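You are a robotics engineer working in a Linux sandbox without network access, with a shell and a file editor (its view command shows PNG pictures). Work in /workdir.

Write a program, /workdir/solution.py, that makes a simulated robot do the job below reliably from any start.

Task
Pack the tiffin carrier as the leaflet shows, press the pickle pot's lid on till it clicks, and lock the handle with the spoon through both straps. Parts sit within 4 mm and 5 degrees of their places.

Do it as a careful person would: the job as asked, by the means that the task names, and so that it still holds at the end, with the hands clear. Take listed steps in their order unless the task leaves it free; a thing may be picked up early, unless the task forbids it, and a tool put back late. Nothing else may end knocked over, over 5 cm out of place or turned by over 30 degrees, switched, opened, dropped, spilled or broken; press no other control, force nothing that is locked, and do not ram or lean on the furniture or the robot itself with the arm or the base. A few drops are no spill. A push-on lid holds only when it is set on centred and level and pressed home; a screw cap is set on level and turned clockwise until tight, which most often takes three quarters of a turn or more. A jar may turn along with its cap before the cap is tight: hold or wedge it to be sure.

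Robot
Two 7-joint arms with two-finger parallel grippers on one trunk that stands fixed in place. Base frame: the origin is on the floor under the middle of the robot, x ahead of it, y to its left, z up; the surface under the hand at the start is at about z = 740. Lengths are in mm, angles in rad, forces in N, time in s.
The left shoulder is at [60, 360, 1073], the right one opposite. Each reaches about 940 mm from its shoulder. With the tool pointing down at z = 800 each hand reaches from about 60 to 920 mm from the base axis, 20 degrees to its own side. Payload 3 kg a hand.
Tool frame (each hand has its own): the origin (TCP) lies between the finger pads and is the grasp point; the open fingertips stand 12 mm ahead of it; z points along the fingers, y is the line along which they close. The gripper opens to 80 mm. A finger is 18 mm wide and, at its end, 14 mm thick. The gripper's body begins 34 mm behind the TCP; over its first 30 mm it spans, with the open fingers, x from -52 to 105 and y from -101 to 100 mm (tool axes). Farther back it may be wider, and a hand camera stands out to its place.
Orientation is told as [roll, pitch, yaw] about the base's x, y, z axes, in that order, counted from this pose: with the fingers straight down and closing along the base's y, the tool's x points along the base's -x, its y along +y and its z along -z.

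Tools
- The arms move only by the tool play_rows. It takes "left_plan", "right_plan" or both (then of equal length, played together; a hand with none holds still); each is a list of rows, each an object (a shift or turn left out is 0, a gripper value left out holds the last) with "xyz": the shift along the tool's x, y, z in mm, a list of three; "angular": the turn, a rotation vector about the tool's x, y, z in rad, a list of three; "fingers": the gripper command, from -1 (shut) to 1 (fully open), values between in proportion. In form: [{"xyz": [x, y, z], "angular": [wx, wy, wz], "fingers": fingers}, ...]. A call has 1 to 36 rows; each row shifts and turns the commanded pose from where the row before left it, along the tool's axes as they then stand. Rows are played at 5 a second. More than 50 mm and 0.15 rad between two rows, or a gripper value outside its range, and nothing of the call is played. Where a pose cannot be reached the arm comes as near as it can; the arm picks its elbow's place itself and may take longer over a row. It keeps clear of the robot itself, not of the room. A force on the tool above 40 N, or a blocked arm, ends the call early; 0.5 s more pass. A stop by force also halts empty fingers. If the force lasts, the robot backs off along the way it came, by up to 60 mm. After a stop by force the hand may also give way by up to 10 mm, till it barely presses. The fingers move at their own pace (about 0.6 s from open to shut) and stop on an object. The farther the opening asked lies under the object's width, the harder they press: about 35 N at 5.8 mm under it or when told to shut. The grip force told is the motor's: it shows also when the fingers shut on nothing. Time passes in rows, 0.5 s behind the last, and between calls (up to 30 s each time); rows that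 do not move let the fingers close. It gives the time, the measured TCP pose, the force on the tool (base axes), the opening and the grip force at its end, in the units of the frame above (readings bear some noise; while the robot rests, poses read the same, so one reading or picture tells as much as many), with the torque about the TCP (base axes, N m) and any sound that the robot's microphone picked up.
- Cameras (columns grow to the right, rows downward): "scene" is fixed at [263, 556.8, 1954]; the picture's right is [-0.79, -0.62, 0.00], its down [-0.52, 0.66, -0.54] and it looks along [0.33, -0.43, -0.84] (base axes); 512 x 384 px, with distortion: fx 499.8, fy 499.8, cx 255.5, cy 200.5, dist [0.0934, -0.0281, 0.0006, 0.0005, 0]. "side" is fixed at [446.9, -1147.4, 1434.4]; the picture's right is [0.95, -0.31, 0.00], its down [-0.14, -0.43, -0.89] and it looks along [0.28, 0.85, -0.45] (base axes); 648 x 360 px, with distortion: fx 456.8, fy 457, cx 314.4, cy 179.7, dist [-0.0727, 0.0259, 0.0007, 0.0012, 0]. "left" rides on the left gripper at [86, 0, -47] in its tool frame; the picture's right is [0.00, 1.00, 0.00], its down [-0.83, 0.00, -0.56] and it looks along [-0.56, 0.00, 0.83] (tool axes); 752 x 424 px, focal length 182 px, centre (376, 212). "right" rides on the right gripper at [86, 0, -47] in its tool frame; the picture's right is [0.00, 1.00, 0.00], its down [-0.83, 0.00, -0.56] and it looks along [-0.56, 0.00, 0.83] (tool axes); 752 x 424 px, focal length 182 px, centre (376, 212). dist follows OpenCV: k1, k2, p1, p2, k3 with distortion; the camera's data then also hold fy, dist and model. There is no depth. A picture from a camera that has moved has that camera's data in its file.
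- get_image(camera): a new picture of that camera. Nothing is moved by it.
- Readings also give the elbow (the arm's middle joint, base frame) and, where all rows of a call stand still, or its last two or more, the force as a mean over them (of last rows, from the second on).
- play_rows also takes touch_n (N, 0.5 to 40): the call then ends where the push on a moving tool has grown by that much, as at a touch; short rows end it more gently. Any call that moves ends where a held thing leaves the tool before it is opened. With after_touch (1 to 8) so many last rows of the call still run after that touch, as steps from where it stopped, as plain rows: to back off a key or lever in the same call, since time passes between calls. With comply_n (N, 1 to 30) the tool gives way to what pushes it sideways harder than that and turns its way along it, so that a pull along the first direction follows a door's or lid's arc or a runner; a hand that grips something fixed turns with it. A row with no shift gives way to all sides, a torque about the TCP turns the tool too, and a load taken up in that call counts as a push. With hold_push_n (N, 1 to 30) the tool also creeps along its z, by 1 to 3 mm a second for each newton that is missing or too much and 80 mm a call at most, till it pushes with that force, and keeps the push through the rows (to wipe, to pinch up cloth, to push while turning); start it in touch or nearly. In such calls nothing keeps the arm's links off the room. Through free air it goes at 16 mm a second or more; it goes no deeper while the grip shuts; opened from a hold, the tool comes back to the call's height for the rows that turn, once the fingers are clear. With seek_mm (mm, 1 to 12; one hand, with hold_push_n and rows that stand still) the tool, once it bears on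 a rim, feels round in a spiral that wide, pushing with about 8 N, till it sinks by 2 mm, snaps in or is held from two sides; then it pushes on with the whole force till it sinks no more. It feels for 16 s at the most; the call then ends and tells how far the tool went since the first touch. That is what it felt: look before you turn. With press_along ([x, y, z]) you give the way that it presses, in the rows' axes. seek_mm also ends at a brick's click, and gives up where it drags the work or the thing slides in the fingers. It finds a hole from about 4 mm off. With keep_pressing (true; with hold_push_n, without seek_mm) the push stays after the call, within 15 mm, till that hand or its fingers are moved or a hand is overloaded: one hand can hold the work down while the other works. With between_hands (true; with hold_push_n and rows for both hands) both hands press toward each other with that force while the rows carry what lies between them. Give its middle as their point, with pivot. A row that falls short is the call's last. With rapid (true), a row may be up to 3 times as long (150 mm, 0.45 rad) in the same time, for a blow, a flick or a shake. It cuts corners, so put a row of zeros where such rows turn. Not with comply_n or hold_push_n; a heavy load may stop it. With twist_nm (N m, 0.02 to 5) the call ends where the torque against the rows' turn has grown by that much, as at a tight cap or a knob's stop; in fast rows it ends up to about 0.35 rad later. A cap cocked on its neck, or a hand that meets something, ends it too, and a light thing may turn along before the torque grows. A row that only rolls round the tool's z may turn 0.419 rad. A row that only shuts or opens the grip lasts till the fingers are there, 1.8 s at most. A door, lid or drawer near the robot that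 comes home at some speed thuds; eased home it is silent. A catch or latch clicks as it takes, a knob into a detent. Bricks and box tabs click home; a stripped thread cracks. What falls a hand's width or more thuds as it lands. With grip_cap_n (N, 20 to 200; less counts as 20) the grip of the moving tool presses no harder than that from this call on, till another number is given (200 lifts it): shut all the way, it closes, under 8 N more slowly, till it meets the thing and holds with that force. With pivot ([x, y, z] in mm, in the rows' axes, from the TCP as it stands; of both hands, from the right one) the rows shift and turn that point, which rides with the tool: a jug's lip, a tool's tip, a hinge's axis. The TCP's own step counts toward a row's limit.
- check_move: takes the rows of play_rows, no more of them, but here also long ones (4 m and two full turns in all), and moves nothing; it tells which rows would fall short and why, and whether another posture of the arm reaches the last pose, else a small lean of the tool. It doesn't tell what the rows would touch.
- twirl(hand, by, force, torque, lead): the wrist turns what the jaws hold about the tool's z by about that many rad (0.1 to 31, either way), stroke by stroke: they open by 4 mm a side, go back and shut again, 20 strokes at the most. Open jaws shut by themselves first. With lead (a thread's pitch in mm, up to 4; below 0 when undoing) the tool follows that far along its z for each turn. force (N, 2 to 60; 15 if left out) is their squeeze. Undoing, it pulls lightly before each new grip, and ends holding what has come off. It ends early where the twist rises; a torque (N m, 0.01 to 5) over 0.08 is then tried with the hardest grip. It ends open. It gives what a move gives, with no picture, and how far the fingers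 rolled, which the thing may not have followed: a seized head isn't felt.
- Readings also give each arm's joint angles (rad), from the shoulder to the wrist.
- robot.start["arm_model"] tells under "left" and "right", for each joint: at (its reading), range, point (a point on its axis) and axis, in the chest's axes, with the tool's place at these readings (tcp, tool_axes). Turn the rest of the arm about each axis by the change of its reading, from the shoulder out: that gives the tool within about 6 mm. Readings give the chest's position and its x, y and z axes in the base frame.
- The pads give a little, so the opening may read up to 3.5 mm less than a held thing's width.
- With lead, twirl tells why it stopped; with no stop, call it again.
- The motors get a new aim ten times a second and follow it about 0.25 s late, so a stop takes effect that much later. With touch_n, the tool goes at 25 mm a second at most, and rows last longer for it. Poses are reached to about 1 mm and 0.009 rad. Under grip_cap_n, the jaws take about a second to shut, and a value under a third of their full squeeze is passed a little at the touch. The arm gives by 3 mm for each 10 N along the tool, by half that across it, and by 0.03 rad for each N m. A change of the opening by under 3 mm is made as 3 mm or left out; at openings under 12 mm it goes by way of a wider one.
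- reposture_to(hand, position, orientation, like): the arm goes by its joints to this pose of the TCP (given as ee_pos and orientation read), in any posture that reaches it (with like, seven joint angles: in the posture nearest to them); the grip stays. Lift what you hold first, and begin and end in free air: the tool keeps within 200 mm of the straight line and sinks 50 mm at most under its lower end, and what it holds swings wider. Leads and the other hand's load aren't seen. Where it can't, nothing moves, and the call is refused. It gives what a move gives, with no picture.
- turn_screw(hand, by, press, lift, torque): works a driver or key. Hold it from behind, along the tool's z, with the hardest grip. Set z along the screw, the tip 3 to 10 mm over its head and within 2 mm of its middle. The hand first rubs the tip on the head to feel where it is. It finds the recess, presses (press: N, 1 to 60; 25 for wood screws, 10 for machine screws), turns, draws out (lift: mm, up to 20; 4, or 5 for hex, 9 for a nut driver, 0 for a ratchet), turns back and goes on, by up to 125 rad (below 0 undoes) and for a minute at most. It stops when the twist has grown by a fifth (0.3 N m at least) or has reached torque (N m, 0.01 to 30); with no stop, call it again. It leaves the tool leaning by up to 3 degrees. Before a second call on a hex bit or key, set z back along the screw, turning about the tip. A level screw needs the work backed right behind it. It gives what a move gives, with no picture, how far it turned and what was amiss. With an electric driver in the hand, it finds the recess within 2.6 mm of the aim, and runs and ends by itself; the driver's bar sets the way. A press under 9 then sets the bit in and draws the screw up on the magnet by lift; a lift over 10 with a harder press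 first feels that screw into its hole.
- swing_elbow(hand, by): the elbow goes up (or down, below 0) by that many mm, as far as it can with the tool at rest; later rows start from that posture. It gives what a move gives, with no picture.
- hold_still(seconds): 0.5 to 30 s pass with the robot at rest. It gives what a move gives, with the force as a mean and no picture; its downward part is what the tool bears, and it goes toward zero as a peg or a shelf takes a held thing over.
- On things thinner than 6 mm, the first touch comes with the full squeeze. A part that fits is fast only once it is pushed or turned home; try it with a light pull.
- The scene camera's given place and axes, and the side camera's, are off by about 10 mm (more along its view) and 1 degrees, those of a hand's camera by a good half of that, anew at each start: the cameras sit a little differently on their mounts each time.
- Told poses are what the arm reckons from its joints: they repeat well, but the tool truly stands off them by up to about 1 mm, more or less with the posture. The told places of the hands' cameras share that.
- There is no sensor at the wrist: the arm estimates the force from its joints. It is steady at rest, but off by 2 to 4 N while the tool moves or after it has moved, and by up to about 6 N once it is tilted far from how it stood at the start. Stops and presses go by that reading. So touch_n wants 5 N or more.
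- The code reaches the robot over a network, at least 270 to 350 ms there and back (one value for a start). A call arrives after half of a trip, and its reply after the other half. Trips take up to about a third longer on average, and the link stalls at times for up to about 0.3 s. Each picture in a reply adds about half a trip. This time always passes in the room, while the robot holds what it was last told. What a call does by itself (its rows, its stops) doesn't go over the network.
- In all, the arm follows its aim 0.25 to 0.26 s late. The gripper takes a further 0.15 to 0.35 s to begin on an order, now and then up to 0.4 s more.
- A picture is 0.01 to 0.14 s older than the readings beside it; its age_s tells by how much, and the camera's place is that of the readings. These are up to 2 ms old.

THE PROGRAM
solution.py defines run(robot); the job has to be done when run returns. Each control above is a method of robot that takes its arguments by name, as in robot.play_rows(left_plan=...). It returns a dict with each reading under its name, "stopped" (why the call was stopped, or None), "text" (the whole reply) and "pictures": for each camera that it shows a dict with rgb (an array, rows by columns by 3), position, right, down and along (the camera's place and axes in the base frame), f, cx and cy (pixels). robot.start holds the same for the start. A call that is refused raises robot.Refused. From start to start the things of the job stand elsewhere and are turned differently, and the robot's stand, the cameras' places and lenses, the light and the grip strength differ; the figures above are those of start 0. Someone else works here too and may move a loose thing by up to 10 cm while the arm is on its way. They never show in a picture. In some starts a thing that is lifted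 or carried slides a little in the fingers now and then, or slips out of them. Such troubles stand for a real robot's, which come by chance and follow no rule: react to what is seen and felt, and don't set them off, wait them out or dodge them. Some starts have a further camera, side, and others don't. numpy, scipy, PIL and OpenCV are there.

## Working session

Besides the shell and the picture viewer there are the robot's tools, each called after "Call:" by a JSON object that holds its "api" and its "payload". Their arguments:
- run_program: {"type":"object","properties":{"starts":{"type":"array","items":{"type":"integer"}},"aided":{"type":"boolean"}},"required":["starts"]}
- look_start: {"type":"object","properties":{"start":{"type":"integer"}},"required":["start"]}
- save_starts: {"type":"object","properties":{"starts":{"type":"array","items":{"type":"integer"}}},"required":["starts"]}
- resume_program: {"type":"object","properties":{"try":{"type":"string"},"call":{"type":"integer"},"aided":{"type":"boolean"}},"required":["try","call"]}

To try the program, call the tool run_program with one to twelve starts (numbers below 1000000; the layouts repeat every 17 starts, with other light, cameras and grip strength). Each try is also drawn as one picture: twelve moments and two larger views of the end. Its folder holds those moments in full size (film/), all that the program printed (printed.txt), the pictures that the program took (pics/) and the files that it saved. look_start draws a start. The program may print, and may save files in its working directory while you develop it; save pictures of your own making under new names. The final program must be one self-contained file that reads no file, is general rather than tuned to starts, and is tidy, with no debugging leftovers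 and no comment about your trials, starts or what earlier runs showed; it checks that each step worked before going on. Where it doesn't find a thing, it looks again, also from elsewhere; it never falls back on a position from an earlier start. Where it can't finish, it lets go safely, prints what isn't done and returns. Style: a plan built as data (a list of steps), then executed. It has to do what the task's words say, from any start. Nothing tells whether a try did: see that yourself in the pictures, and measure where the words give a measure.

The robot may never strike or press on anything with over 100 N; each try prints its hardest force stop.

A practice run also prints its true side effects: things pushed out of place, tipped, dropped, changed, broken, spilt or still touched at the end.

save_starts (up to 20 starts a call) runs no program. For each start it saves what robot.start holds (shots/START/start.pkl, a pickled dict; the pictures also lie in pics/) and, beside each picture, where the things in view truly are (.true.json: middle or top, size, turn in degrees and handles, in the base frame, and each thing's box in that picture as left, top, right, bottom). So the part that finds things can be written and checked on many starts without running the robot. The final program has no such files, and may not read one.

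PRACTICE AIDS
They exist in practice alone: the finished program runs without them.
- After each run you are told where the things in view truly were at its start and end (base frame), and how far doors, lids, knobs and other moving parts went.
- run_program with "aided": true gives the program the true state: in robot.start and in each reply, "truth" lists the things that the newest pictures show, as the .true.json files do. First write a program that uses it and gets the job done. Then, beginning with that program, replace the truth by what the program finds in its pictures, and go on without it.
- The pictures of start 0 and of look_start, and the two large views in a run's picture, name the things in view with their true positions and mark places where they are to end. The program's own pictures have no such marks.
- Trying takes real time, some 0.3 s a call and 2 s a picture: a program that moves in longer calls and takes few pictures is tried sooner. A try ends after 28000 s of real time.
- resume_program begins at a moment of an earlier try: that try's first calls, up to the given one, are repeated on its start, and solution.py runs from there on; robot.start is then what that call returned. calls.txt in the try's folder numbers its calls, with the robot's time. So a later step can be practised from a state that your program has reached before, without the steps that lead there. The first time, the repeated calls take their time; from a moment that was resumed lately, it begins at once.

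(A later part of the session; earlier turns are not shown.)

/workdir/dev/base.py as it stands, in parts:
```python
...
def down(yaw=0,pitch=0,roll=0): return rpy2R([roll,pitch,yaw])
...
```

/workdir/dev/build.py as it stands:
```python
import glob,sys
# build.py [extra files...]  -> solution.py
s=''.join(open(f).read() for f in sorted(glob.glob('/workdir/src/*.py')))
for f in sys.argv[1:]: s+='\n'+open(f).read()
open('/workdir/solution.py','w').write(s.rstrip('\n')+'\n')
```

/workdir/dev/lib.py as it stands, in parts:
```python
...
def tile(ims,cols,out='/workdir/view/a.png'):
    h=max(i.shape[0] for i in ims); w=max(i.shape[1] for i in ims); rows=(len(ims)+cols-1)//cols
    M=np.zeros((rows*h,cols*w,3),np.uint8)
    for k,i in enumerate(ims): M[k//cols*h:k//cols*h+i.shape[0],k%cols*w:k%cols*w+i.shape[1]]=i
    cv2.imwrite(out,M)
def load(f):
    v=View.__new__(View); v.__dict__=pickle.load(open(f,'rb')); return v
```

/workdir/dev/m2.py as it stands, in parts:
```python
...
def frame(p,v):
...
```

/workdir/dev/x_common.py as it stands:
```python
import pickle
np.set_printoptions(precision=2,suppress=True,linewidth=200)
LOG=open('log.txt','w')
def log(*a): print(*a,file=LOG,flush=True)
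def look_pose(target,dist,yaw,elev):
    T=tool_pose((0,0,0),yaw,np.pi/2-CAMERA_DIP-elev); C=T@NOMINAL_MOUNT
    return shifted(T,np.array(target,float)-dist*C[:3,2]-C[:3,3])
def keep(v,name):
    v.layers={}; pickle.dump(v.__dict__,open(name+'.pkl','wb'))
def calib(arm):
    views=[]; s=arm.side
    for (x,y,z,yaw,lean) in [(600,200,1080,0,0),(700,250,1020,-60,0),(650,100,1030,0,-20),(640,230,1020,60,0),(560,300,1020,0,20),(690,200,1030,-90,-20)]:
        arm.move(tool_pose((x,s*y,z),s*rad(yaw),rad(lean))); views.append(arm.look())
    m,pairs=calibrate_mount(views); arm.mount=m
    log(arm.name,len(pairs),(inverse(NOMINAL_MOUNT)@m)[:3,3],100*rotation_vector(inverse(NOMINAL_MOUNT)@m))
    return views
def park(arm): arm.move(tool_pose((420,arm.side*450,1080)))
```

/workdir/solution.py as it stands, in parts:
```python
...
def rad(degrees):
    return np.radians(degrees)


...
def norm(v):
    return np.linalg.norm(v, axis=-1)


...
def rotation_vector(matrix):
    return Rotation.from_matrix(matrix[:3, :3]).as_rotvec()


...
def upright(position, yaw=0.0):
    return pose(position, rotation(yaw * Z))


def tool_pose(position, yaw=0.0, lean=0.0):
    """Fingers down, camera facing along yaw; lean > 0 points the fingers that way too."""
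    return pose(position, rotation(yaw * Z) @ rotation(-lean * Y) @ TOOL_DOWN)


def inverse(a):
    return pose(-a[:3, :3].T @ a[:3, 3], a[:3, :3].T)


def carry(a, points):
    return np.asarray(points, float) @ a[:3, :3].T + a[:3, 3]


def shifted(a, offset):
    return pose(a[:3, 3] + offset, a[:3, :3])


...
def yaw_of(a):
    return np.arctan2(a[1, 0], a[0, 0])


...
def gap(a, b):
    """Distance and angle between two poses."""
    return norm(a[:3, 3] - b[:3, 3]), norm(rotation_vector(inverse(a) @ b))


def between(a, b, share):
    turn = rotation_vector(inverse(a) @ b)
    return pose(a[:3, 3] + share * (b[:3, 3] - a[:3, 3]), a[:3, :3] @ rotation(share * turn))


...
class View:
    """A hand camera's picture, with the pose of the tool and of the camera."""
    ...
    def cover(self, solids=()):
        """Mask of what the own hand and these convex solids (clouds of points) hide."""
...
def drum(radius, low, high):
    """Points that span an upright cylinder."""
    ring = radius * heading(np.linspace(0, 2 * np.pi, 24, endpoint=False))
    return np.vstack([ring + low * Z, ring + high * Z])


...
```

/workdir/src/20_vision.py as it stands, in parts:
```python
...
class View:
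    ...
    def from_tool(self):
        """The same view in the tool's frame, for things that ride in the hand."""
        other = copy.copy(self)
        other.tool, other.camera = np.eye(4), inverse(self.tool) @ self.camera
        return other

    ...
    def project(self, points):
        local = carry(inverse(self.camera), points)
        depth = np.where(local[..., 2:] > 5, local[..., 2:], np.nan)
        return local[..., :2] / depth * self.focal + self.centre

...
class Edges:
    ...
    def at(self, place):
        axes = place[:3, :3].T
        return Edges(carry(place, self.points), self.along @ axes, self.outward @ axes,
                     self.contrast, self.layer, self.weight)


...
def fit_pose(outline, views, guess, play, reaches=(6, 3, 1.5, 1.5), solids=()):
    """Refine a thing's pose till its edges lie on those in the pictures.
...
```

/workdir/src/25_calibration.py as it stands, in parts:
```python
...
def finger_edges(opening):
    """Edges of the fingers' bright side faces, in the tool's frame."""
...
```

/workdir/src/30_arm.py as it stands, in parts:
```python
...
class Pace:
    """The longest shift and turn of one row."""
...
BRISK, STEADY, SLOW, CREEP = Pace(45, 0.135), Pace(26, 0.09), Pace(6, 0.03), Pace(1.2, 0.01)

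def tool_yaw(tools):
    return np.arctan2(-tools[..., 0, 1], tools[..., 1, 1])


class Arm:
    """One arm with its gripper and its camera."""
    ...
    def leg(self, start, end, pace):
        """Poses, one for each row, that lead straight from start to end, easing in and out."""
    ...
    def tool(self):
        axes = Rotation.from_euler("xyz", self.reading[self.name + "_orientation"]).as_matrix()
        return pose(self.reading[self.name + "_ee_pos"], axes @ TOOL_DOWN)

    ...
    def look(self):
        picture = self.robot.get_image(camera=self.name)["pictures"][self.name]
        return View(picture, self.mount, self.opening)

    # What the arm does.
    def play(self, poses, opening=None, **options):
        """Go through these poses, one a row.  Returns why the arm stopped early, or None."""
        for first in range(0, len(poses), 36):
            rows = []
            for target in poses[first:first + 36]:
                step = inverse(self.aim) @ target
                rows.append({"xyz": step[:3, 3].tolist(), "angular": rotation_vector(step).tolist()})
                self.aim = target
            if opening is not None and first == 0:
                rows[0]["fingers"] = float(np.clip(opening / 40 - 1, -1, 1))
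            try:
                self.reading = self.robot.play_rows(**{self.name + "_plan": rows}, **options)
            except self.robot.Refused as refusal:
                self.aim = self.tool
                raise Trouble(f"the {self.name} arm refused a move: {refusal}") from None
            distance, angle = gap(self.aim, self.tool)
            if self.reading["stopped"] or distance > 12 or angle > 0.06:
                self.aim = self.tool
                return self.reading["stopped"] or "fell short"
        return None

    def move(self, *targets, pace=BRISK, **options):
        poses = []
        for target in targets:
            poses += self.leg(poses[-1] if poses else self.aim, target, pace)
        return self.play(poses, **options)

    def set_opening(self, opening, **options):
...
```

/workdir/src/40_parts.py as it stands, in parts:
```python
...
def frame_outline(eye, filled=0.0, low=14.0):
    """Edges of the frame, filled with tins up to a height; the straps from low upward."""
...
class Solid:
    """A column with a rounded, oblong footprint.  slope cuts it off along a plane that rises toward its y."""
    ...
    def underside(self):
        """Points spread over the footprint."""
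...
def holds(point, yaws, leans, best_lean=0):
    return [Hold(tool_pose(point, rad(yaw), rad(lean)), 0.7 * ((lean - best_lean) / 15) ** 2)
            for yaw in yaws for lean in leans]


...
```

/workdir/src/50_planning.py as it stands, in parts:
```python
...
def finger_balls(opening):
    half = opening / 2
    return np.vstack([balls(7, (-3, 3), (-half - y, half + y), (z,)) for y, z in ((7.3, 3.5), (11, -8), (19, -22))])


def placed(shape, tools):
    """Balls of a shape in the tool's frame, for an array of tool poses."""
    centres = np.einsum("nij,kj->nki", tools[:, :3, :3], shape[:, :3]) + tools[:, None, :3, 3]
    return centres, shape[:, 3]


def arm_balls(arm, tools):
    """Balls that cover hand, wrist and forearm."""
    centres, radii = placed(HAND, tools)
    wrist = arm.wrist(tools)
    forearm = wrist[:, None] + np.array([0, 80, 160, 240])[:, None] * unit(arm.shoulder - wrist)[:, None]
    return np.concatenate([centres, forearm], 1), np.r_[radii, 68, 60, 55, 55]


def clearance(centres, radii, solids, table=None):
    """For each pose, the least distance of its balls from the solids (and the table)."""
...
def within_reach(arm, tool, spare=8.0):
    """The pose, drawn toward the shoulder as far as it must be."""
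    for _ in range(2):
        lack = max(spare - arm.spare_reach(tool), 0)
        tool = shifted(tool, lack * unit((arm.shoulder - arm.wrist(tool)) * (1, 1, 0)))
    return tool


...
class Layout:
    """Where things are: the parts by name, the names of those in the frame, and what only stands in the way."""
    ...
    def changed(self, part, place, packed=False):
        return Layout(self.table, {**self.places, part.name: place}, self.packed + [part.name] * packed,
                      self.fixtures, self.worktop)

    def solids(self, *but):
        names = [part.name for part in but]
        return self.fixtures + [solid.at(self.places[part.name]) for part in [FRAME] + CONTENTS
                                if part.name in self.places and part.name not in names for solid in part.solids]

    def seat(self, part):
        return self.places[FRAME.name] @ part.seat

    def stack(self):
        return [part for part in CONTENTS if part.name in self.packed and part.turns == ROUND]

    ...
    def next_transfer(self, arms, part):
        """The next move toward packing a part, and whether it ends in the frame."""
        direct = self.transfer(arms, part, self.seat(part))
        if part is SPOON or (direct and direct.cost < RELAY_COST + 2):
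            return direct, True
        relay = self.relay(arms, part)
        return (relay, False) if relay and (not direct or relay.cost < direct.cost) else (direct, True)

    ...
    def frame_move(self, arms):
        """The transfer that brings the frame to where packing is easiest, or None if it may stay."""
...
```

```bash
cd /workdir && python3 - <<'EOF'
s=open('src/30_arm.py').read()
s=s.replace('''        picture = self.robot.get_image(camera=self.name)["pictures"][self.name]
        return View(picture, self.mount, self.opening)
''','''        """A new view.  Its camera's place tells the tool's pose best, so moves go on from that."""
        picture = self.robot.get_image(camera=self.name)["pictures"][self.name]
        view = View(picture, self.mount, self.opening)
        self.aim = view.tool
        return view
''')
s=s.replace('''        for first in range(0, len(poses), 36):
            rows = []
''','''        poses = [step for a, b in zip([self.aim] + poses, poses) for step in in_rows(a, b)]
        for first in range(0, len(poses), 36):
            rows = []
''')
s=s.replace('''def tool_yaw(tools):''','''def in_rows(start, end):
    """The way to a pose in as few rows as the robot takes."""
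    distance, angle = gap(start, end)
    count = int(max(distance / 49.5, angle / 0.148)) + 1
    return [between(start, end, (k + 1) / count) for k in range(count)]


def tool_yaw(tools):''')
open('src/30_arm.py','w').write(s)
EOF
cat > src/55_ways.py <<'EOF'
# ---------------------------------------------------------------- ways through the room

CRUISE = 330.0
NO_LOAD = np.zeros((0, 4))


def load_balls(part, held):
    """The underside of a part that has this pose in the tool's frame."""
    points = carry(held, np.vstack([solid.underside() for solid in part.solids]))
    return np.column_stack([points, np.zeros(len(points))])


def room_along(arm, tools, solids, table, load=NO_LOAD):
    """The least clearance of the arm and its load on a way."""
    tools = np.array(tools)
    front = np.vstack([finger_balls(arm.opening), load])
    return min(clearance(*arm_balls(arm, tools), solids, table).min(),
               clearance(*placed(front, tools), solids, table).min())


def raised(tool, height):
    return shifted(tool, max(height - tool[2, 3], 0) * Z)


def way(arm, target, solids, table, load=NO_LOAD, pace=BRISK, margin=18.0):
    """Poses that lead to a target: straight if there is room, else up, across and down."""
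    start = arm.aim
    for height in np.r_[np.arange(min(start[2, 3], target[2, 3]), table + CRUISE, 20), table + CRUISE]:
        up, over = (within_reach(arm, raised(end, height)) if height > end[2, 3] else end for end in (start, target))
        across = [within_reach(arm, tool, 4) for tool in arm.leg(up, over, Pace(15, 0.1))]
        if room_along(arm, [up] + across, solids, table, load) > margin:
            break
    poses = arm.leg(start, up, pace) if up is not start else []
    poses += [within_reach(arm, tool, 4) for tool in arm.leg(up, over, pace)[:-1]] + [over]
    return poses + (arm.leg(over, target, pace) if over is not target else [])


EOF
cat >> dev/x_common.py <<'EOF'
NAMES={'tiffin frame':FRAME,'chicken rice tin':RICE,'curry tin':CURRY,'salad tin':SALAD,'pickle pot':POT,'pickle pot lid':POT_LID,'tiffin lid':LID,'tiffin handle':HANDLE,'tiffin spoon':SPOON}
TRUE={}
def take_truth(r):
    t=r.get('truth')
    if isinstance(t,dict): t=t.get('things',[])
    for k in t or []: TRUE[k['name']]=k
def spy(robot):
    g=robot.get_image; p=robot.play_rows
    class R:
        start=robot.start; Refused=robot.Refused
        def __getattr__(s,n): return getattr(robot,n)
        def get_image(s,**k):
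            r=g(**k); take_truth(r); return r
        def play_rows(s,**k):
            r=p(**k); take_truth(r); return r
    take_truth(robot.start)
    return R()
def tr(part):
    t=TRUE[[n for n,p in NAMES.items() if p is part][0]]
    return f"TRUE c{t['centre']} z{t['foot_top_z']} yaw{t['yaw']} tilt{t['tilt']}"
def layout_of(T):
    places={p.name:upright((*T[n]['centre'][:2],740+p.lies_at),rad(T[n]['yaw'])) for n,p in NAMES.items()}
    r=T['spoon rest']; L=Layout(740.,places,[],[Solid(upright((*r['centre'][:2],740),rad(r['yaw'])),(60,16),0,18)])
    L.worktop=cv2.convexHull(np.vstack([s.underside() for s in L.solids()])[:,:2].astype(np.float32))[:,0]
    return L
def sp(P): return f"{P[:3,3].round(1)} yaw{np.degrees(yaw_of(P)):.1f} tilt{np.degrees(P[:2,2]).round(1)}"
def sd(A,B):
    d=inverse(A)@B; return f"{d[:3,3].round(2)} {np.degrees(rotation_vector(d)).round(2)}"
def rd(arm):
    r=arm.reading; n=arm.name
    return f"t{r['time_s']} F{r[n+'_wrist_force']} T{r[n+'_torque']} o{r[n+'_opening']} g{r[n+'_grasp_force']} stop:{r['stopped']}"
EOF
cat > dev/x2.py <<'EOF'
NV=[0]
def lk(arm,name):
    v=arm.look(); NV[0]+=1; keep(copy.copy(v),f'{NV[0]:02d}_{name}'); return v
def go(arm,L,target,but=(),load=NO_LOAD,pace=BRISK):
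    s=arm.play(way(arm,target,L.solids(*but),L.table,load,pace))
    if s: log('STOP',s,arm.reading['text'])
def fill(L): 
    return max([0]+[p.seat[2,3]+52 for p in L.stack() if p in (RICE,CURRY,SALAD)])
def xfer(L,part,T,packs):
    arm=T.arm; log('=====',part.name,arm.name,'lean',np.degrees(np.arcsin(T.grip[2,0])).round(),T.cost)
    src=T.source; tool=src@T.grip
    arm.play([arm.aim],part.gape)
    go(arm,L,within_reach(arm,shifted(tool,110*Z))); vs=[lk(arm,'a')]
    arm.move(shifted(tool,45*Z)); vs.append(lk(arm,'b'))
    yp=0 if part.turns==ROUND else .1
    f=fit_pose(part.outline,vs,src,(8,8,3,0,0,yp)); log('src',sp(f.place),f.share,f.count,tr(part))
    src=f.place; tool=src@T.grip
    arm.move(shifted(tool,25*Z),pace=STEADY); s=arm.move(tool,pace=SLOW,touch_n=8); log('down',s,rd(arm))
    v=lk(arm,'c'); log('err',sd(tool,v.tool))
    f=fit_pose(part.outline,[v],src,(2,2,1,0,0,yp)); log('src',sp(f.place),f.share,f.count)
    arm.set_opening(0); log('shut',rd(arm))
    v=lk(arm,'d'); f=fit_pose(part.outline,[v.from_tool()],inverse(T.grip),(3,3,3,.1,.1,yp)); log('held',sd(inverse(T.grip),f.place),f.share,f.count)
    arm.move(shifted(arm.aim,40*Z),pace=SLOW); log('lift',rd(arm))
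    v=lk(arm,'e'); f=fit_pose(part.outline,[v.from_tool()],f.place,(3,3,3,.1,.1,yp)); log('held',sd(inverse(T.grip),f.place),f.share,f.count,tr(part))
    held=f.place; tgt=T.target
    if not packs:
        go(arm,L,shifted(tgt@inverse(held),15*Z),[part],load_balls(part,held),STEADY)
        v=lk(arm,'f'); f=fit_pose(part.outline,[v.from_tool()],held,(3,3,3,.1,.1,yp)); log('held',sd(inverse(T.grip),f.place),f.share,f.count,tr(part)); held=f.place
    else:
        top=L.table+STRAP_TOP+14
        over=raised(tgt,top)@inverse(held)
        F=L.places['frame']; fo=lambda eye:frame_outline(eye,fill(L),max(14,fill(L)-30))
        vs=[]
        for off in (-110*over[:3,1]*np.sign(held[1,3]+1e-3)+20*Z,0*Z):
            go(arm,L,within_reach(arm,shifted(over,off)),[part],load_balls(part,held),STEADY) if off.any() else arm.move(over,pace=STEADY)
            v=lk(arm,'g'); f=fit_pose(part.outline,[v.from_tool()],held,(3,3,3,.1,.1,yp)); log('held',sd(inverse(T.grip),f.place),f.share,f.count,tr(part)); held=f.place
            body=carry(held,np.vstack([drum(max(norm(s.underside()[:,:2])),0,s.top) for s in part.solids[:1]]))
            c=v.cover([carry(v.tool,body)]); v.cover=lambda solids=(),c=c:c
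            vs.append(v); g=fit_pose(fo,vs,F,(4,4,2,0,0,.05)); log('frame',sp(g.place),g.share,g.count,tr(FRAME))
        tgt=g.place@inverse(F)@tgt; L=L.changed(FRAME,g.place); F=g.place
        for z in (top-10,top-50,top-110):
            if z<tgt[2,3]+12: break
            s=arm.move(raised(tgt,z)@inverse(held),pace=SLOW,touch_n=7); log('desc',s,rd(arm))
            v=lk(arm,'h'); f=fit_pose(part.outline,[v.from_tool()],held,(3,3,3,.1,.1,yp)); held=f.place
            c=v.cover([carry(v.tool,body)]); v.cover=lambda solids=(),c=c:c
            g=fit_pose(fo,[v],F,(2,2,.3,0,0,.01)); log('  part in frame',sd(F,v.tool@held),f.share,'frame now',sd(F,g.place),g.share,g.count)
    s=arm.move(shifted(tgt,10*Z)@inverse(held),pace=SLOW,touch_n=7); log('near',s,rd(arm))
    s=arm.move(shifted(tgt,-10*Z)@inverse(held),pace=CREEP,touch_n=6); log('touch',s,rd(arm)); log(arm.reading['text'])
    v=lk(arm,'i'); f=fit_pose(part.outline,[v.from_tool()],held,(3,3,3,.1,.1,yp)); log('  at',sd(tgt,v.tool@f.place),f.share,tr(part))
    arm.set_opening(part.gape); log('open',rd(arm))
    v=lk(arm,'j'); f=fit_pose(part.outline,[v],tgt,(3,3,5,.1,.1,yp)); log('  at',sd(tgt,f.place),f.share,tr(part))
    arm.move(raised(shifted(arm.aim,40*Z),L.table+STRAP_TOP+25 if packs else 0),pace=STEADY)
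    v2=lk(arm,'k'); f=fit_pose(part.outline,[v,v2],f.place,(3,3,5,.1,.1,yp)); log('  at',sd(tgt,f.place),f.share,tr(part),tr(FRAME))
    return L.changed(part,f.place if packs else upright((*f.place[:2,3],L.table),yaw_of(f.place)),packs)
def run(robot):
    robot=spy(robot)
    arms=[Arm(robot,'left'),Arm(robot,'right')]
    park(arms[1]); calib(arms[0]); park(arms[0]); calib(arms[1]); park(arms[1])
    L=layout_of(TRUE); last=None
    def use(T):
        for a in arms:
            if a is not T.arm: go(a,L,tool_pose((420,a.side*450,1080)))
    T=L.frame_move(arms)
    if T: L=xfer(L,FRAME,T,False)
    for p in CONTENTS[:UPTO]:
        for k in range(2):
            T,d=L.next_transfer(arms,p); use(T); L=xfer(L,p,T,d)
            if d: break
    for a in arms: go(a,L,tool_pose((420,a.side*450,1080)))
UPTO=3
EOF
python3 dev/build.py dev/x_common.py dev/x2.py && python3 -c "import ast;ast.parse(open('solution.py').read())"
```

```text
(no output)
```

Call:
{"api": "run_program", "payload": {"starts": [0], "aided": true}}

```text
start 0: the program ran to its end; ended at 264 s after 146 calls; force stops 0; side effects: none; picture: runs/009_start0/film.png
truly, at the start (base frame, mm): tiffin frame middle [831.0, -1.0, 837.0], turned -177.0 degrees; chicken rice tin middle [651.0, 153.0, 766.0], turned -88.0 degrees; curry tin middle [831.0, -208.0, 766.0], turned 103.0 degrees; salad tin middle [846.0, 207.0, 766.0], turned 78.0 degrees; pickle pot middle [746.0, 353.0, 754.0], turned 118.0 degrees; tiffin lid middle [661.0, -288.0, 754.0], turned -31.0 degrees; tiffin handle middle [830.0, -376.0, 765.0], turned 74.0 degrees; tiffin spoon middle [653.0, -28.0, 759.0], turned -75.0 degrees; pickle pot lid middle [656.0, 379.0, 746.0], turned -33.0 degrees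; spoon rest middle [653.0, -28.0, 749.0], turned -75.0 degrees
truly, at the end (base frame, mm): tiffin frame middle [734.0, 40.0, 837.0], turned -110.0 degrees; chicken rice tin middle [733.0, 41.0, 770.0], turned -88.0 degrees; curry tin middle [733.0, 41.0, 816.0], turned 134.0 degrees; salad tin middle [733.0, 40.0, 862.0], turned 41.0 degrees; pickle pot middle [746.0, 353.0, 754.0], turned 118.0 degrees; tiffin lid middle [661.0, -288.0, 754.0], turned -31.0 degrees; tiffin handle middle [830.0, -376.0, 765.0], turned 74.0 degrees; tiffin spoon middle [653.0, -28.0, 759.0], turned -75.0 degrees; pickle pot lid middle [656.0, 379.0, 746.0], turned -33.0 degrees
```

```bash
cd /workdir && cat runs/009_start0/log.txt
```

```text
left 463 [-2.83  0.23 -5.05] [-0.35  0.33  0.37]
right 469 [-2.15 -9.17 12.34] [ 0.33 -1.52  0.93]
===== frame left lean -24.0 6.9219853310581545
src [830.2  -0.5 736.7] yaw-176.5 tilt[0. 0.] 0.806070826306914 478 TRUE c[831.0, -1.0, 837.0] z[740.0, 935.0] yaw-177.0 tilt0
down None t91.8 F[1.2, -0.9, 0.0] T[0.14, 0.06, 0.05] o30.1 g0.1 stop:None
err [-0.92  0.52  0.55] [ 0.35 -0.11  0.2 ]
src [830.5  -0.9 737.1] yaw-176.3 tilt[0. 0.] 0.8496732026143791 260
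shut t94.7 F[0.5, -0.4, -0.1] T[0.11, 0.08, 0.08] o2.9 g34.7 stop:None
held [-0.3  -1.63  1.23] [-1.1  -0.05  0.78] 0.7093425605536332 205
lift t97.7 F[0.3, -1.2, -3.2] T[0.15, 0.18, -0.05] o3.0 g35.0 stop:None
held [ 0.76 -2.08  2.83] [-1.18 -0.37  0.61] 0.7291666666666666 210 TRUE c[830.0, -1.0, 876.0] z[778.0, 974.0] yaw-177.0 tilt0
held [ 0.58 -1.38  0.92] [-0.23 -0.21  0.38] 0.8620689655172413 250 TRUE c[733.0, 39.0, 854.0] z[755.0, 953.0] yaw-110.0 tilt1
near None t103.8 F[0.1, -0.3, -3.2] T[-0.06, 0.09, 0.13] o3.0 g34.8 stop:None
touch stopped in row 15 (left hand): the force on the tool changed by as much as was asked; the commanded pose now lies on the row's line, as far along as the tool got t107.6 F[0.5, 0.4, -0.9] T[-0.03, 0.21, 0.09] o3.0 g35.5 stop:stopped in row 15 (left hand): the force on the tool changed by as much as was asked; the commanded pose now lies on the row's line, as far along as the tool got
time_s: 107.6
left_ee_pos: [713.4, -17.1, 911.5]
left_orientation: [0.002, -0.424, -0.353]
left_wrist_force: [0.5, 0.4, -0.9]
left_torque: [-0.03, 0.21, 0.09]
left_opening: 3.0
left_grasp_force: 35.5
left_joint angles: [0.923, 0.712, -0.436, 1.676, 0.407, 0.417, -0.052]
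left_elbow: [246.9, 171.0, 1263.1]
right_ee_pos: [420.5, -451.3, 1080.5]
right_orientation: [-0.003, -0.003, 0.005]
right_wrist_force: [-0.1, 0.9, 2.4]
right_torque: [0.16, -0.17, 0.04]
right_opening: 80.0
right_grasp_force: 0.1
right_joint angles: [0.122, -0.592, -0.337, 2.588, -0.209, 1.124, -0.075]
right_elbow: [-48.0, -401.0, 1379.3]
left joints allow a turn about the tool's z of: [4.363, -2.443]
chest position: [0.1, -0.0, 1073.0]
chest axes: [[1.0, 0.0, 0.0], [0.0, 1.0, 0.0], [0.0, 0.0, 1.0]]
stopped in row 15 (left hand): the force on the tool changed by as much as was asked; the commanded pose now lies on the row's line, as far along as the tool got
  at [-0.73  0.13 -2.33] [0.02 0.04 0.12] 0.8854166666666666 TRUE c[734.0, 40.0, 838.0] z[740.0, 935.0] yaw-110.0 tilt0
open t110.8 F[0.0, 0.8, 1.0] T[0.01, 0.04, 0.14] o30.0 g0.1 stop:None
  at [-0.25 -0.13 -0.18] [-0.11 -0.01 -0.16] 0.8790849673202614 TRUE c[734.0, 40.0, 837.0] z[740.0, 935.0] yaw-110.0 tilt0
  at [-0.12 -0.23 -0.32] [-0.09 -0.01 -0.22] 0.8627450980392157 TRUE c[734.0, 40.0, 837.0] z[740.0, 935.0] yaw-110.0 tilt0 TRUE c[734.0, 40.0, 837.0] z[740.0, 935.0] yaw-110.0 tilt0
===== rice tin right lean 0.0 0.06169677878971388
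src [652.2 153.8 742.1] yaw72.0 tilt[0. 0.] 0.888235294117647 302 TRUE c[651.0, 153.0, 766.0] z[740.0, 792.0] yaw-88.0 tilt0
down None t129.8 F[-0.3, -0.7, 2.8] T[0.1, -0.09, 0.01] o25.9 g0.1 stop:None
err [-0.49  0.21  0.86] [-0.25  0.2   0.3 ]
src [652.2 154.1 741.7] yaw72.0 tilt[0. 0.] 0.697986577181208 104
shut t132.9 F[0.6, -1.1, 3.0] T[0.02, -0.18, -0.09] o4.0 g34.5 stop:None
held [0.79 1.09 0.25] [ 0.02 -0.47 -0.  ] 0.8346456692913385 106
lift t135.8 F[0.7, -1.4, -3.3] T[0.18, 0.17, 0.02] o4.0 g35.2 stop:None
held [ 0.81  1.4  -0.04] [ 0.35 -0.4   0.  ] 0.8503937007874016 108 TRUE c[650.0, 154.0, 805.0] z[779.0, 832.0] yaw-87.0 tilt1
held [ 0.66  1.42 -0.13] [ 0.38 -0.31  0.  ] 0.5669291338582677 72 TRUE c[631.0, 79.0, 992.0] z[965.0, 1019.0] yaw-89.0 tilt1
frame [734.3  41.1 739.3] yaw-108.6 tilt[0. 0.] 0.68 119 TRUE c[734.0, 40.0, 837.0] z[740.0, 935.0] yaw-110.0 tilt0
held [ 0.62  1.53 -0.1 ] [ 0.42 -0.29  0.  ] 0.5748031496062992 73 TRUE c[732.0, 39.0, 974.0] z[948.0, 1000.0] yaw-89.0 tilt0
frame [733.9  40.9 741.1] yaw-109.4 tilt[0. 0.] 0.7071005917159763 239 TRUE c[734.0, 40.0, 837.0] z[740.0, 935.0] yaw-110.0 tilt0
desc None t143.5 F[-0.2, 0.3, -0.1] T[-0.01, -0.09, -0.01] o4.0 g34.8 stop:None
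  part in frame [  0.06   0.14 197.95] [ -0.1    0.31 179.68] 0.5905511811023622 frame now [ 0.08 -0.13  0.05] [0.   0.   0.07] 0.7577639751552795 122
desc None t146.6 F[0.6, -2.0, -0.8] T[0.3, 0.05, 0.12] o4.0 g34.8 stop:None
  part in frame [ -0.16  -0.25 158.23] [  -0.04    0.39 -179.83] 0.5826771653543307 frame now [0.07 0.23 0.06] [ 0.   0.  -0.1] 0.6906474820143885 96
desc None t150.6 F[1.7, -0.8, -1.9] T[0.29, 0.26, 0.18] o4.0 g34.9 stop:None
  part in frame [ 1.25  0.75 97.54] [  0.07   0.13 179.68] 0.41732283464566927 frame now [ 0.41  0.45 -0.01] [ 0.    0.   -0.26] 0.6285714285714286 66
near None t155.4 F[1.0, -0.3, -1.1] T[0.0, 0.06, 0.18] o4.0 g35.2 stop:None
touch stopped in row 12 (right hand): the force on the tool changed by as much as was asked; the commanded pose now lies on the row's line, as far along as the tool got t158.7 F[0.7, 0.5, -0.8] T[-0.24, 0.08, 0.07] o4.0 g35.3 stop:stopped in row 12 (right hand): the force on the tool changed by as much as was asked; the commanded pose now lies on the row's line, as far along as the tool got
time_s: 158.7
left_ee_pos: [421.7, 450.5, 1078.3]
left_orientation: [-0.007, 0.003, -0.003]
left_wrist_force: [1.7, -1.0, 1.5]
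left_torque: [0.12, 0.35, 0.02]
left_opening: 30.0
left_grasp_force: 0.0
left_joint angles: [0.585, -0.745, -0.731, 2.56, -0.496, 1.229, 0.178]
left_elbow: [-51.0, 498.7, 1347.1]
right_ee_pos: [680.9, 59.1, 790.3]
right_orientation: [-0.009, 0.006, 1.238]
right_wrist_force: [0.7, 0.5, -0.8]
right_torque: [-0.24, 0.08, 0.07]
right_opening: 4.0
right_grasp_force: 35.3
right_joint angles: [0.555, 1.0, 0.059, 1.251, -0.079, 0.89, -0.602]
right_elbow: [321.1, -192.9, 1173.9]
right joints allow a turn about the tool's z of: [2.967, -3.316]
chest position: [0.2, -0.0, 1073.0]
chest axes: [[1.0, 0.0, -0.0001], [0.0, 1.0, 0.0], [0.0001, 0.0, 1.0]]
stopped in row 12 (right hand): the force on the tool changed by as much as was asked; the commanded pose now lies on the row's line, as far along as the tool got
  at [0.95 0.3  0.45] [-0.18 -0.17  0.25] 0.4251968503937008 TRUE c[733.0, 41.0, 770.0] z[744.0, 796.0] yaw-88.0 tilt0
open t161.8 F[0.6, 0.0, 1.5] T[-0.11, -0.15, 0.21] o26.0 g0.2 stop:None
  at [0.9  0.27 0.46] [-0.08 -0.14 -0.  ] 0.5 TRUE c[733.0, 41.0, 770.0] z[744.0, 796.0] yaw-88.0 tilt0
  at [1.34 0.24 0.37] [-0.16 -0.21 -0.  ] 0.6475903614457831 TRUE c[733.0, 41.0, 770.0] z[744.0, 796.0] yaw-88.0 tilt0 TRUE c[734.0, 40.0, 837.0] z[740.0, 935.0] yaw-110.0 tilt0
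===== curry tin right lean 0.0 0.0665578386878708
src [ 832.6 -207.3  741.5] yaw43.0 tilt[0. 0.] 0.861764705882353 293 TRUE c[831.0, -208.0, 766.0] z[740.0, 792.0] yaw103.0 tilt0
down None t175.8 F[1.3, -2.3, 1.7] T[0.2, 0.19, 0.05] o26.0 g0.0 stop:None
err [ 0.34 -0.07  0.72] [ 0.39  0.02 -0.02]
src [ 832.6 -207.3  741.2] yaw43.0 tilt[0. 0.] 0.7651006711409396 114
shut t179.0 F[1.9, -2.4, 1.4] T[0.17, 0.29, 0.09] o3.5 g35.4 stop:None
held [0.65 1.34 0.09] [ 0.13 -0.15 -0.  ] 0.746031746031746 94
lift t181.9 F[0.9, 0.2, -2.1] T[0.16, 0.04, -0.03] o3.5 g34.5 stop:None
held [0.66 1.3  0.04] [ 0.11 -0.13 -0.  ] 0.7301587301587301 92 TRUE c[830.0, -207.0, 806.0] z[780.0, 832.0] yaw103.0 tilt0
held [0.8  1.15 0.01] [ 0.25 -0.13  0.  ] 0.6062992125984252 77 TRUE c[629.0, 78.0, 992.0] z[966.0, 1019.0] yaw131.0 tilt0
frame [734.2  41.  740.2] yaw-109.5 tilt[0. 0.] 0.7005988023952096 117 TRUE c[734.0, 40.0, 837.0] z[740.0, 935.0] yaw-110.0 tilt0
held [ 0.8   1.15 -0.02] [ 0.23 -0.15  0.  ] 0.6299212598425197 80 TRUE c[733.0, 40.0, 973.0] z[947.0, 1000.0] yaw131.0 tilt0
frame [734.4  41.5 739.1] yaw-105.8 tilt[0. 0.] 0.5545171339563862 178 TRUE c[734.0, 40.0, 837.0] z[740.0, 935.0] yaw-110.0 tilt0
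desc None t192.6 F[-0.3, 0.2, -2.9] T[0.09, 0.17, 0.2] o3.5 g34.7 stop:None
  part in frame [ -0.31  -0.   199.84] [ -0.39  -0.36 179.79] 0.6299212598425197 frame now [-0.   -0.23  0.  ] [ 0.    0.   -0.22] 0.5751633986928104 88
desc None t195.7 F[0.3, -2.1, -2.3] T[0.29, -0.06, 0.14] o3.5 g35.2 stop:None
  part in frame [ -0.09  -0.28 159.8 ] [  -0.07   -0.11 -179.84] 0.6141732283464567 frame now [-0.15 -0.53 -0.06] [0.   0.   0.09] 0.5801526717557252 76
desc None t199.7 F[-0.7, -0.2, 0.1] T[-0.04, 0.12, -0.02] o3.5 g35.2 stop:None
  part in frame [ 0.16 -0.24 99.79] [  -0.09   -0.27 -179.85] 0.36220472440944884 frame now [ 0.09 -0.35 -0.02] [0.   0.   0.03] 0.6060606060606061 60
near None t202.8 F[0.4, 0.2, -1.1] T[-0.09, 0.19, 0.11] o3.5 g34.9 stop:None
touch stopped in row 11 (right hand): the force on the tool changed by as much as was asked; the commanded pose now lies on the row's line, as far along as the tool got t205.8 F[-0.2, -0.3, -0.5] T[0.08, -0.03, 0.13] o3.5 g35.2 stop:stopped in row 11 (right hand): the force on the tool changed by as much as was asked; the commanded pose now lies on the row's line, as far along as the tool got
time_s: 205.8
left_ee_pos: [421.6, 450.5, 1078.4]
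left_orientation: [-0.007, 0.003, -0.003]
left_wrist_force: [1.0, -0.2, -1.0]
left_torque: [0.06, 0.17, 0.19]
left_opening: 30.0
left_grasp_force: 0.2
left_joint angles: [0.583, -0.745, -0.731, 2.56, -0.494, 1.229, 0.178]
left_elbow: [-51.0, 498.7, 1347.1]
right_ee_pos: [680.2, 56.1, 836.5]
right_orientation: [-0.003, 0.003, 1.299]
right_wrist_force: [-0.2, -0.3, -0.5]
right_torque: [0.08, -0.03, 0.13]
right_opening: 3.5
right_grasp_force: 35.2
right_joint angles: [0.529, 0.909, 0.087, 1.292, -0.091, 0.944, -0.663]
right_elbow: [314.9, -202.0, 1202.2]
right joints allow a turn about the tool's z of: [2.967, -3.316]
chest position: [0.1, -0.0, 1073.0]
chest axes: [[1.0, 0.0, 0.0], [0.0, 1.0, 0.0], [0.0, 0.0, 1.0]]
stopped in row 11 (right hand): the force on the tool changed by as much as was asked; the commanded pose now lies on the row's line, as far along as the tool got
  at [0.54 0.09 2.54] [ 0.08 -0.18  0.16] 0.4094488188976378 TRUE c[733.0, 41.0, 816.0] z[790.0, 842.0] yaw134.0 tilt0
open t209.0 F[-1.0, -0.7, 2.7] T[0.16, -0.3, 0.07] o26.4 g0.2 stop:None
  at [1.4  0.75 1.1 ] [ 0.99 -0.87 -0.  ] 0.26143790849673204 TRUE c[733.0, 41.0, 816.0] z[790.0, 842.0] yaw134.0 tilt0
  at [0.35 0.08 2.33] [-0.11 -0.16 -0.01] 0.6186186186186187 TRUE c[733.0, 41.0, 816.0] z[790.0, 842.0] yaw134.0 tilt0 TRUE c[734.0, 40.0, 837.0] z[740.0, 935.0] yaw-110.0 tilt0
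===== salad tin left lean 0.0 0.29965409104728125
src [846.3 207.6 740.2] yaw108.0 tilt[0. 0.] 0.9733727810650887 329 TRUE c[846.0, 207.0, 766.0] z[740.0, 792.0] yaw78.0 tilt0
down None t226.0 F[-0.2, 0.3, 0.3] T[0.15, 0.03, 0.1] o26.0 g0.0 stop:None
err [ 1.   -0.15 -0.49] [-0.13 -0.1   0.05]
src [846.1 207.7 740.4] yaw108.0 tilt[0. 0.] 0.7697368421052632 117
shut t229.4 F[-0.4, -0.7, 0.6] T[0.2, -0.11, 0.03] o3.1 g35.3 stop:None
held [ 0.27  0.63 -0.48] [0.02 0.32 0.  ] 0.765625 98
lift t232.3 F[0.4, 0.7, -1.1] T[0.1, 0.12, 0.0] o3.1 g35.1 stop:None
held [ 0.5   0.85 -0.65] [ 0.21  0.28 -0.  ] 0.765625 98 TRUE c[845.0, 208.0, 805.0] z[778.0, 832.0] yaw80.0 tilt1
held [ 0.43  0.89 -0.77] [ 0.34  0.33 -0.  ] 0.859375 110 TRUE c[628.0, 72.0, 994.0] z[968.0, 1020.0] yaw46.0 tilt0
frame [733.4  41.  739.3] yaw-109.9 tilt[0. 0.] 0.8939393939393939 118 TRUE c[734.0, 40.0, 837.0] z[740.0, 935.0] yaw-110.0 tilt0
held [ 0.43  0.9  -0.77] [ 0.35  0.33 -0.  ] 0.859375 110 TRUE c[734.0, 40.0, 975.0] z[949.0, 1002.0] yaw46.0 tilt0
frame [733.4  41.  739.6] yaw-110.6 tilt[0. 0.] 0.8980392156862745 229 TRUE c[734.0, 40.0, 837.0] z[740.0, 935.0] yaw-110.0 tilt0
desc None t242.2 F[-0.5, 0.0, -0.2] T[0.2, 0.01, 0.07] o3.0 g34.6 stop:None
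  part in frame [  0.08  -0.26 199.94] [   0.02   -0.31 -179.57] 0.8359375 frame now [-0.    0.01  0.01] [ 0.    0.   -0.03] 0.8617886178861789 106
desc None t245.3 F[-0.4, 0.4, -1.4] T[0.07, 0.01, 0.14] o3.0 g34.9 stop:None
  part in frame [ -0.04   0.27 158.95] [  0.18  -0.22 179.98] 0.84375 frame now [-0.08  0.09  0.07] [ 0.    0.   -0.06] 0.8712871287128713 88
near None t249.0 F[-1.1, 1.0, -0.9] T[0.0, -0.03, 0.08] o3.0 g35.3 stop:None
touch stopped in row 12 (left hand): the force on the tool changed by as much as was asked; the commanded pose now lies on the row's line, as far along as the tool got t252.2 F[0.5, 1.1, 1.2] T[-0.07, 0.15, 0.13] o3.0 g35.0 stop:stopped in row 12 (left hand): the force on the tool changed by as much as was asked; the commanded pose now lies on the row's line, as far along as the tool got
time_s: 252.2
left_ee_pos: [681.1, 59.0, 883.0]
left_orientation: [0.009, 0.005, -1.929]
left_wrist_force: [0.5, 1.1, 1.2]
left_torque: [-0.07, 0.15, 0.13]
left_opening: 3.0
left_grasp_force: 35.0
left_joint angles: [0.873, 0.714, -0.503, 1.625, 0.407, 0.901, -1.709]
left_elbow: [259.0, 185.0, 1264.9]
right_ee_pos: [421.7, -450.8, 1079.1]
right_orientation: [0.002, -0.002, 0.005]
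right_wrist_force: [0.5, 0.4, 0.6]
right_torque: [0.06, 0.14, 0.01]
right_opening: 26.4
right_grasp_force: 0.1
right_joint angles: [0.037, -0.571, -0.258, 2.588, -0.154, 1.114, -0.12]
right_elbow: [-42.9, -385.0, 1382.0]
left joints allow a turn about the tool's z of: [2.618, -4.014]
chest position: [0.1, -0.0, 1073.0]
chest axes: [[1.0, 0.0, 0.0], [0.0, 1.0, 0.0], [0.0, 0.0, 1.0]]
stopped in row 12 (left hand): the force on the tool changed by as much as was asked; the commanded pose now lies on the row's line, as far along as the tool got
  at [0.08 0.18 0.59] [-0.04  0.08 -0.03] 0.703125 TRUE c[733.0, 40.0, 862.0] z[836.0, 888.0] yaw41.0 tilt0
open t255.3 F[0.0, 1.2, 1.3] T[-0.1, 0.07, 0.13] o26.0 g0.0 stop:None
  at [0.01 0.33 0.53] [-0.05  0.02  0.  ] 0.7254901960784313 TRUE c[733.0, 40.0, 862.0] z[836.0, 888.0] yaw41.0 tilt0
  at [0.03 0.45 0.52] [-0.09 -0.02  0.  ] 0.7777777777777778 TRUE c[733.0, 40.0, 862.0] z[836.0, 888.0] yaw41.0 tilt0 TRUE c[734.0, 40.0, 837.0] z[740.0, 935.0] yaw-110.0 tilt0
```

View /workdir/runs/009_start0/film.png

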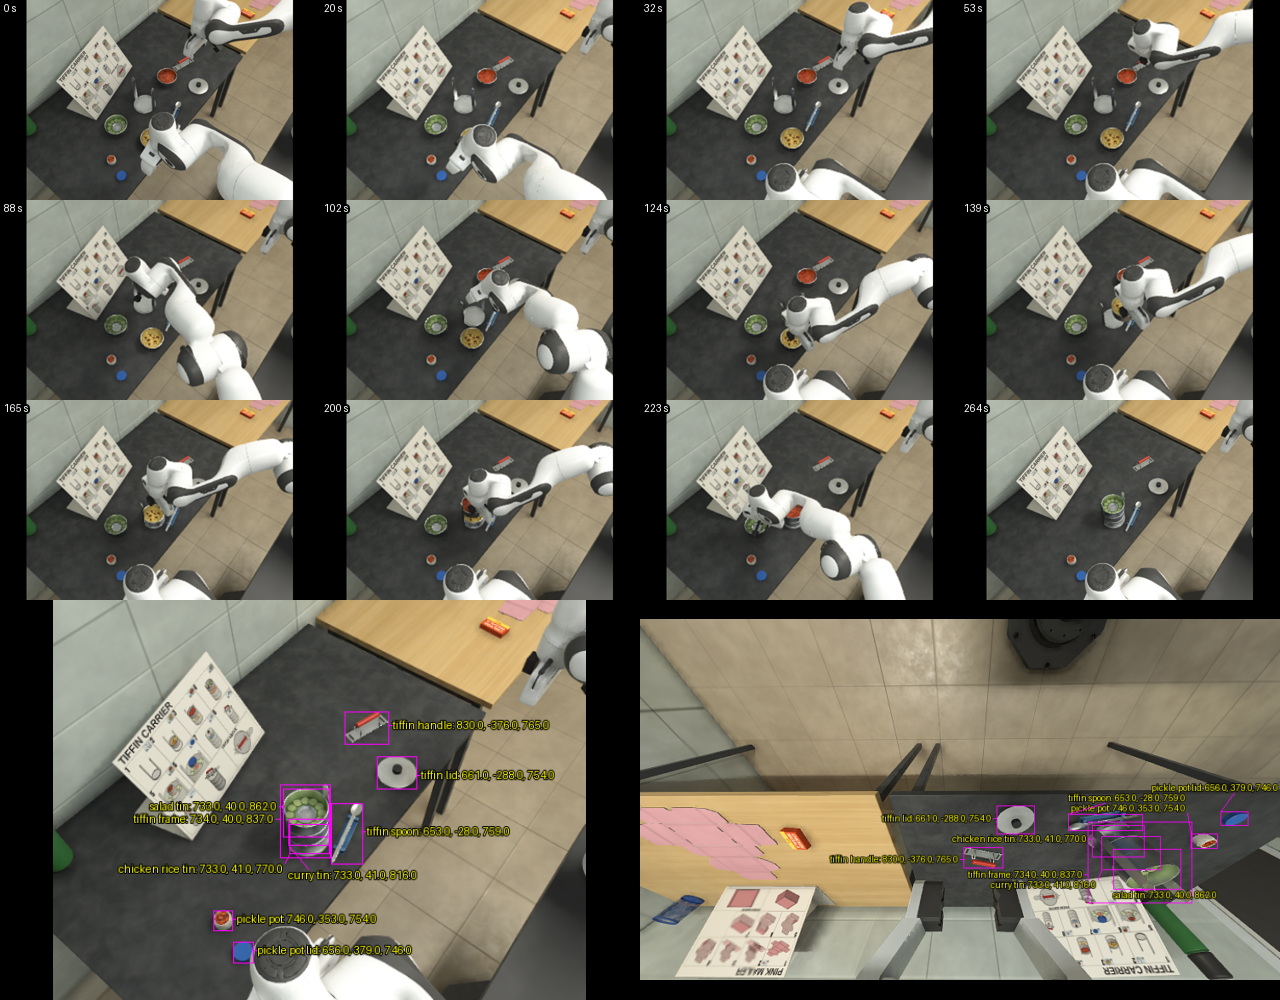

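```bash
cd /workdir && ls runs/009_start0/*.pkl | xargs -n1 basename | tr '\n' ' ' && cat > dev/show.py <<'EOF'
exec(open('/workdir/dev/lib.py').read())
def draw(v,edges,k=2,box=None,col=(0,255,0)):
    x0,y0,x1,y1=box or (0,0,752,424)
    im=cv2.resize(v.rgb[y0:y1,x0:x1,::-1],None,fx=k,fy=k,interpolation=cv2.INTER_CUBIC)
    for e in edges:
        uv=v.project(e.points); uv=uv[np.isfinite(uv).all(1)]
        for q in uv:
            q=((q-(x0,y0)+.5)*k-.5).round().astype(int)
            if 0<=q[0]<im.shape[1]-1 and 0<=q[1]<im.shape[0]-1: im[q[1]:q[1]+1+(k>3),q[0]:q[0]+1+(k>3)]=col
    return np.ascontiguousarray(im[::-1,::-1])
def ol(outline,v,P): return [e.at(P) for e in outline(carry(inverse(P),v.eye))]
def G(run,n): return load(glob.glob(f'/workdir/runs/{run}*/{n:02d}_*.pkl')[0])
EOF
python3 - <<'EOF'
exec(open('/workdir/dev/show.py').read())
ims=[]
for n in (28,30):
    v=G('009',n)
    F=upright((734.2,41,740),rad(-109.5))
    h=fit_pose(tin_outline,[v.from_tool()],inverse(CURRY.holds[0].grip),(3,3,3,.1,.1,0)); print(h.share)
    ims.append(draw(v,ol(tin_outline,v,v.tool@h.place)+ol(lambda e:frame_outline(e,56,26),v,F)+[e.at(v.tool) for e in finger_edges(v.opening)],3,(150,20,600,424)))
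tile(ims,1)
EOF
```

```text
01_a.pkl 02_b.pkl 03_c.pkl 04_d.pkl 05_e.pkl 06_f.pkl 07_i.pkl 08_j.pkl 09_k.pkl 10_a.pkl 11_b.pkl 12_c.pkl 13_d.pkl 14_e.pkl 15_g.pkl 16_g.pkl 17_h.pkl 18_h.pkl 19_h.pkl 20_i.pkl 21_j.pkl 22_k.pkl 23_a.pkl 24_b.pkl 25_c.pkl 26_d.pkl 27_e.pkl 28_g.pkl 29_g.pkl 30_h.pkl 31_h.pkl 32_h.pkl 33_i.pkl 34_j.pkl 35_k.pkl 36_a.pkl 37_b.pkl 38_c.pkl 39_d.pkl 40_e.pkl 41_g.pkl 42_g.pkl 43_h.pkl 44_h.pkl 45_i.pkl 46_j.pkl 47_k.pkl 0.5984251968503937
0.6141732283464567
```

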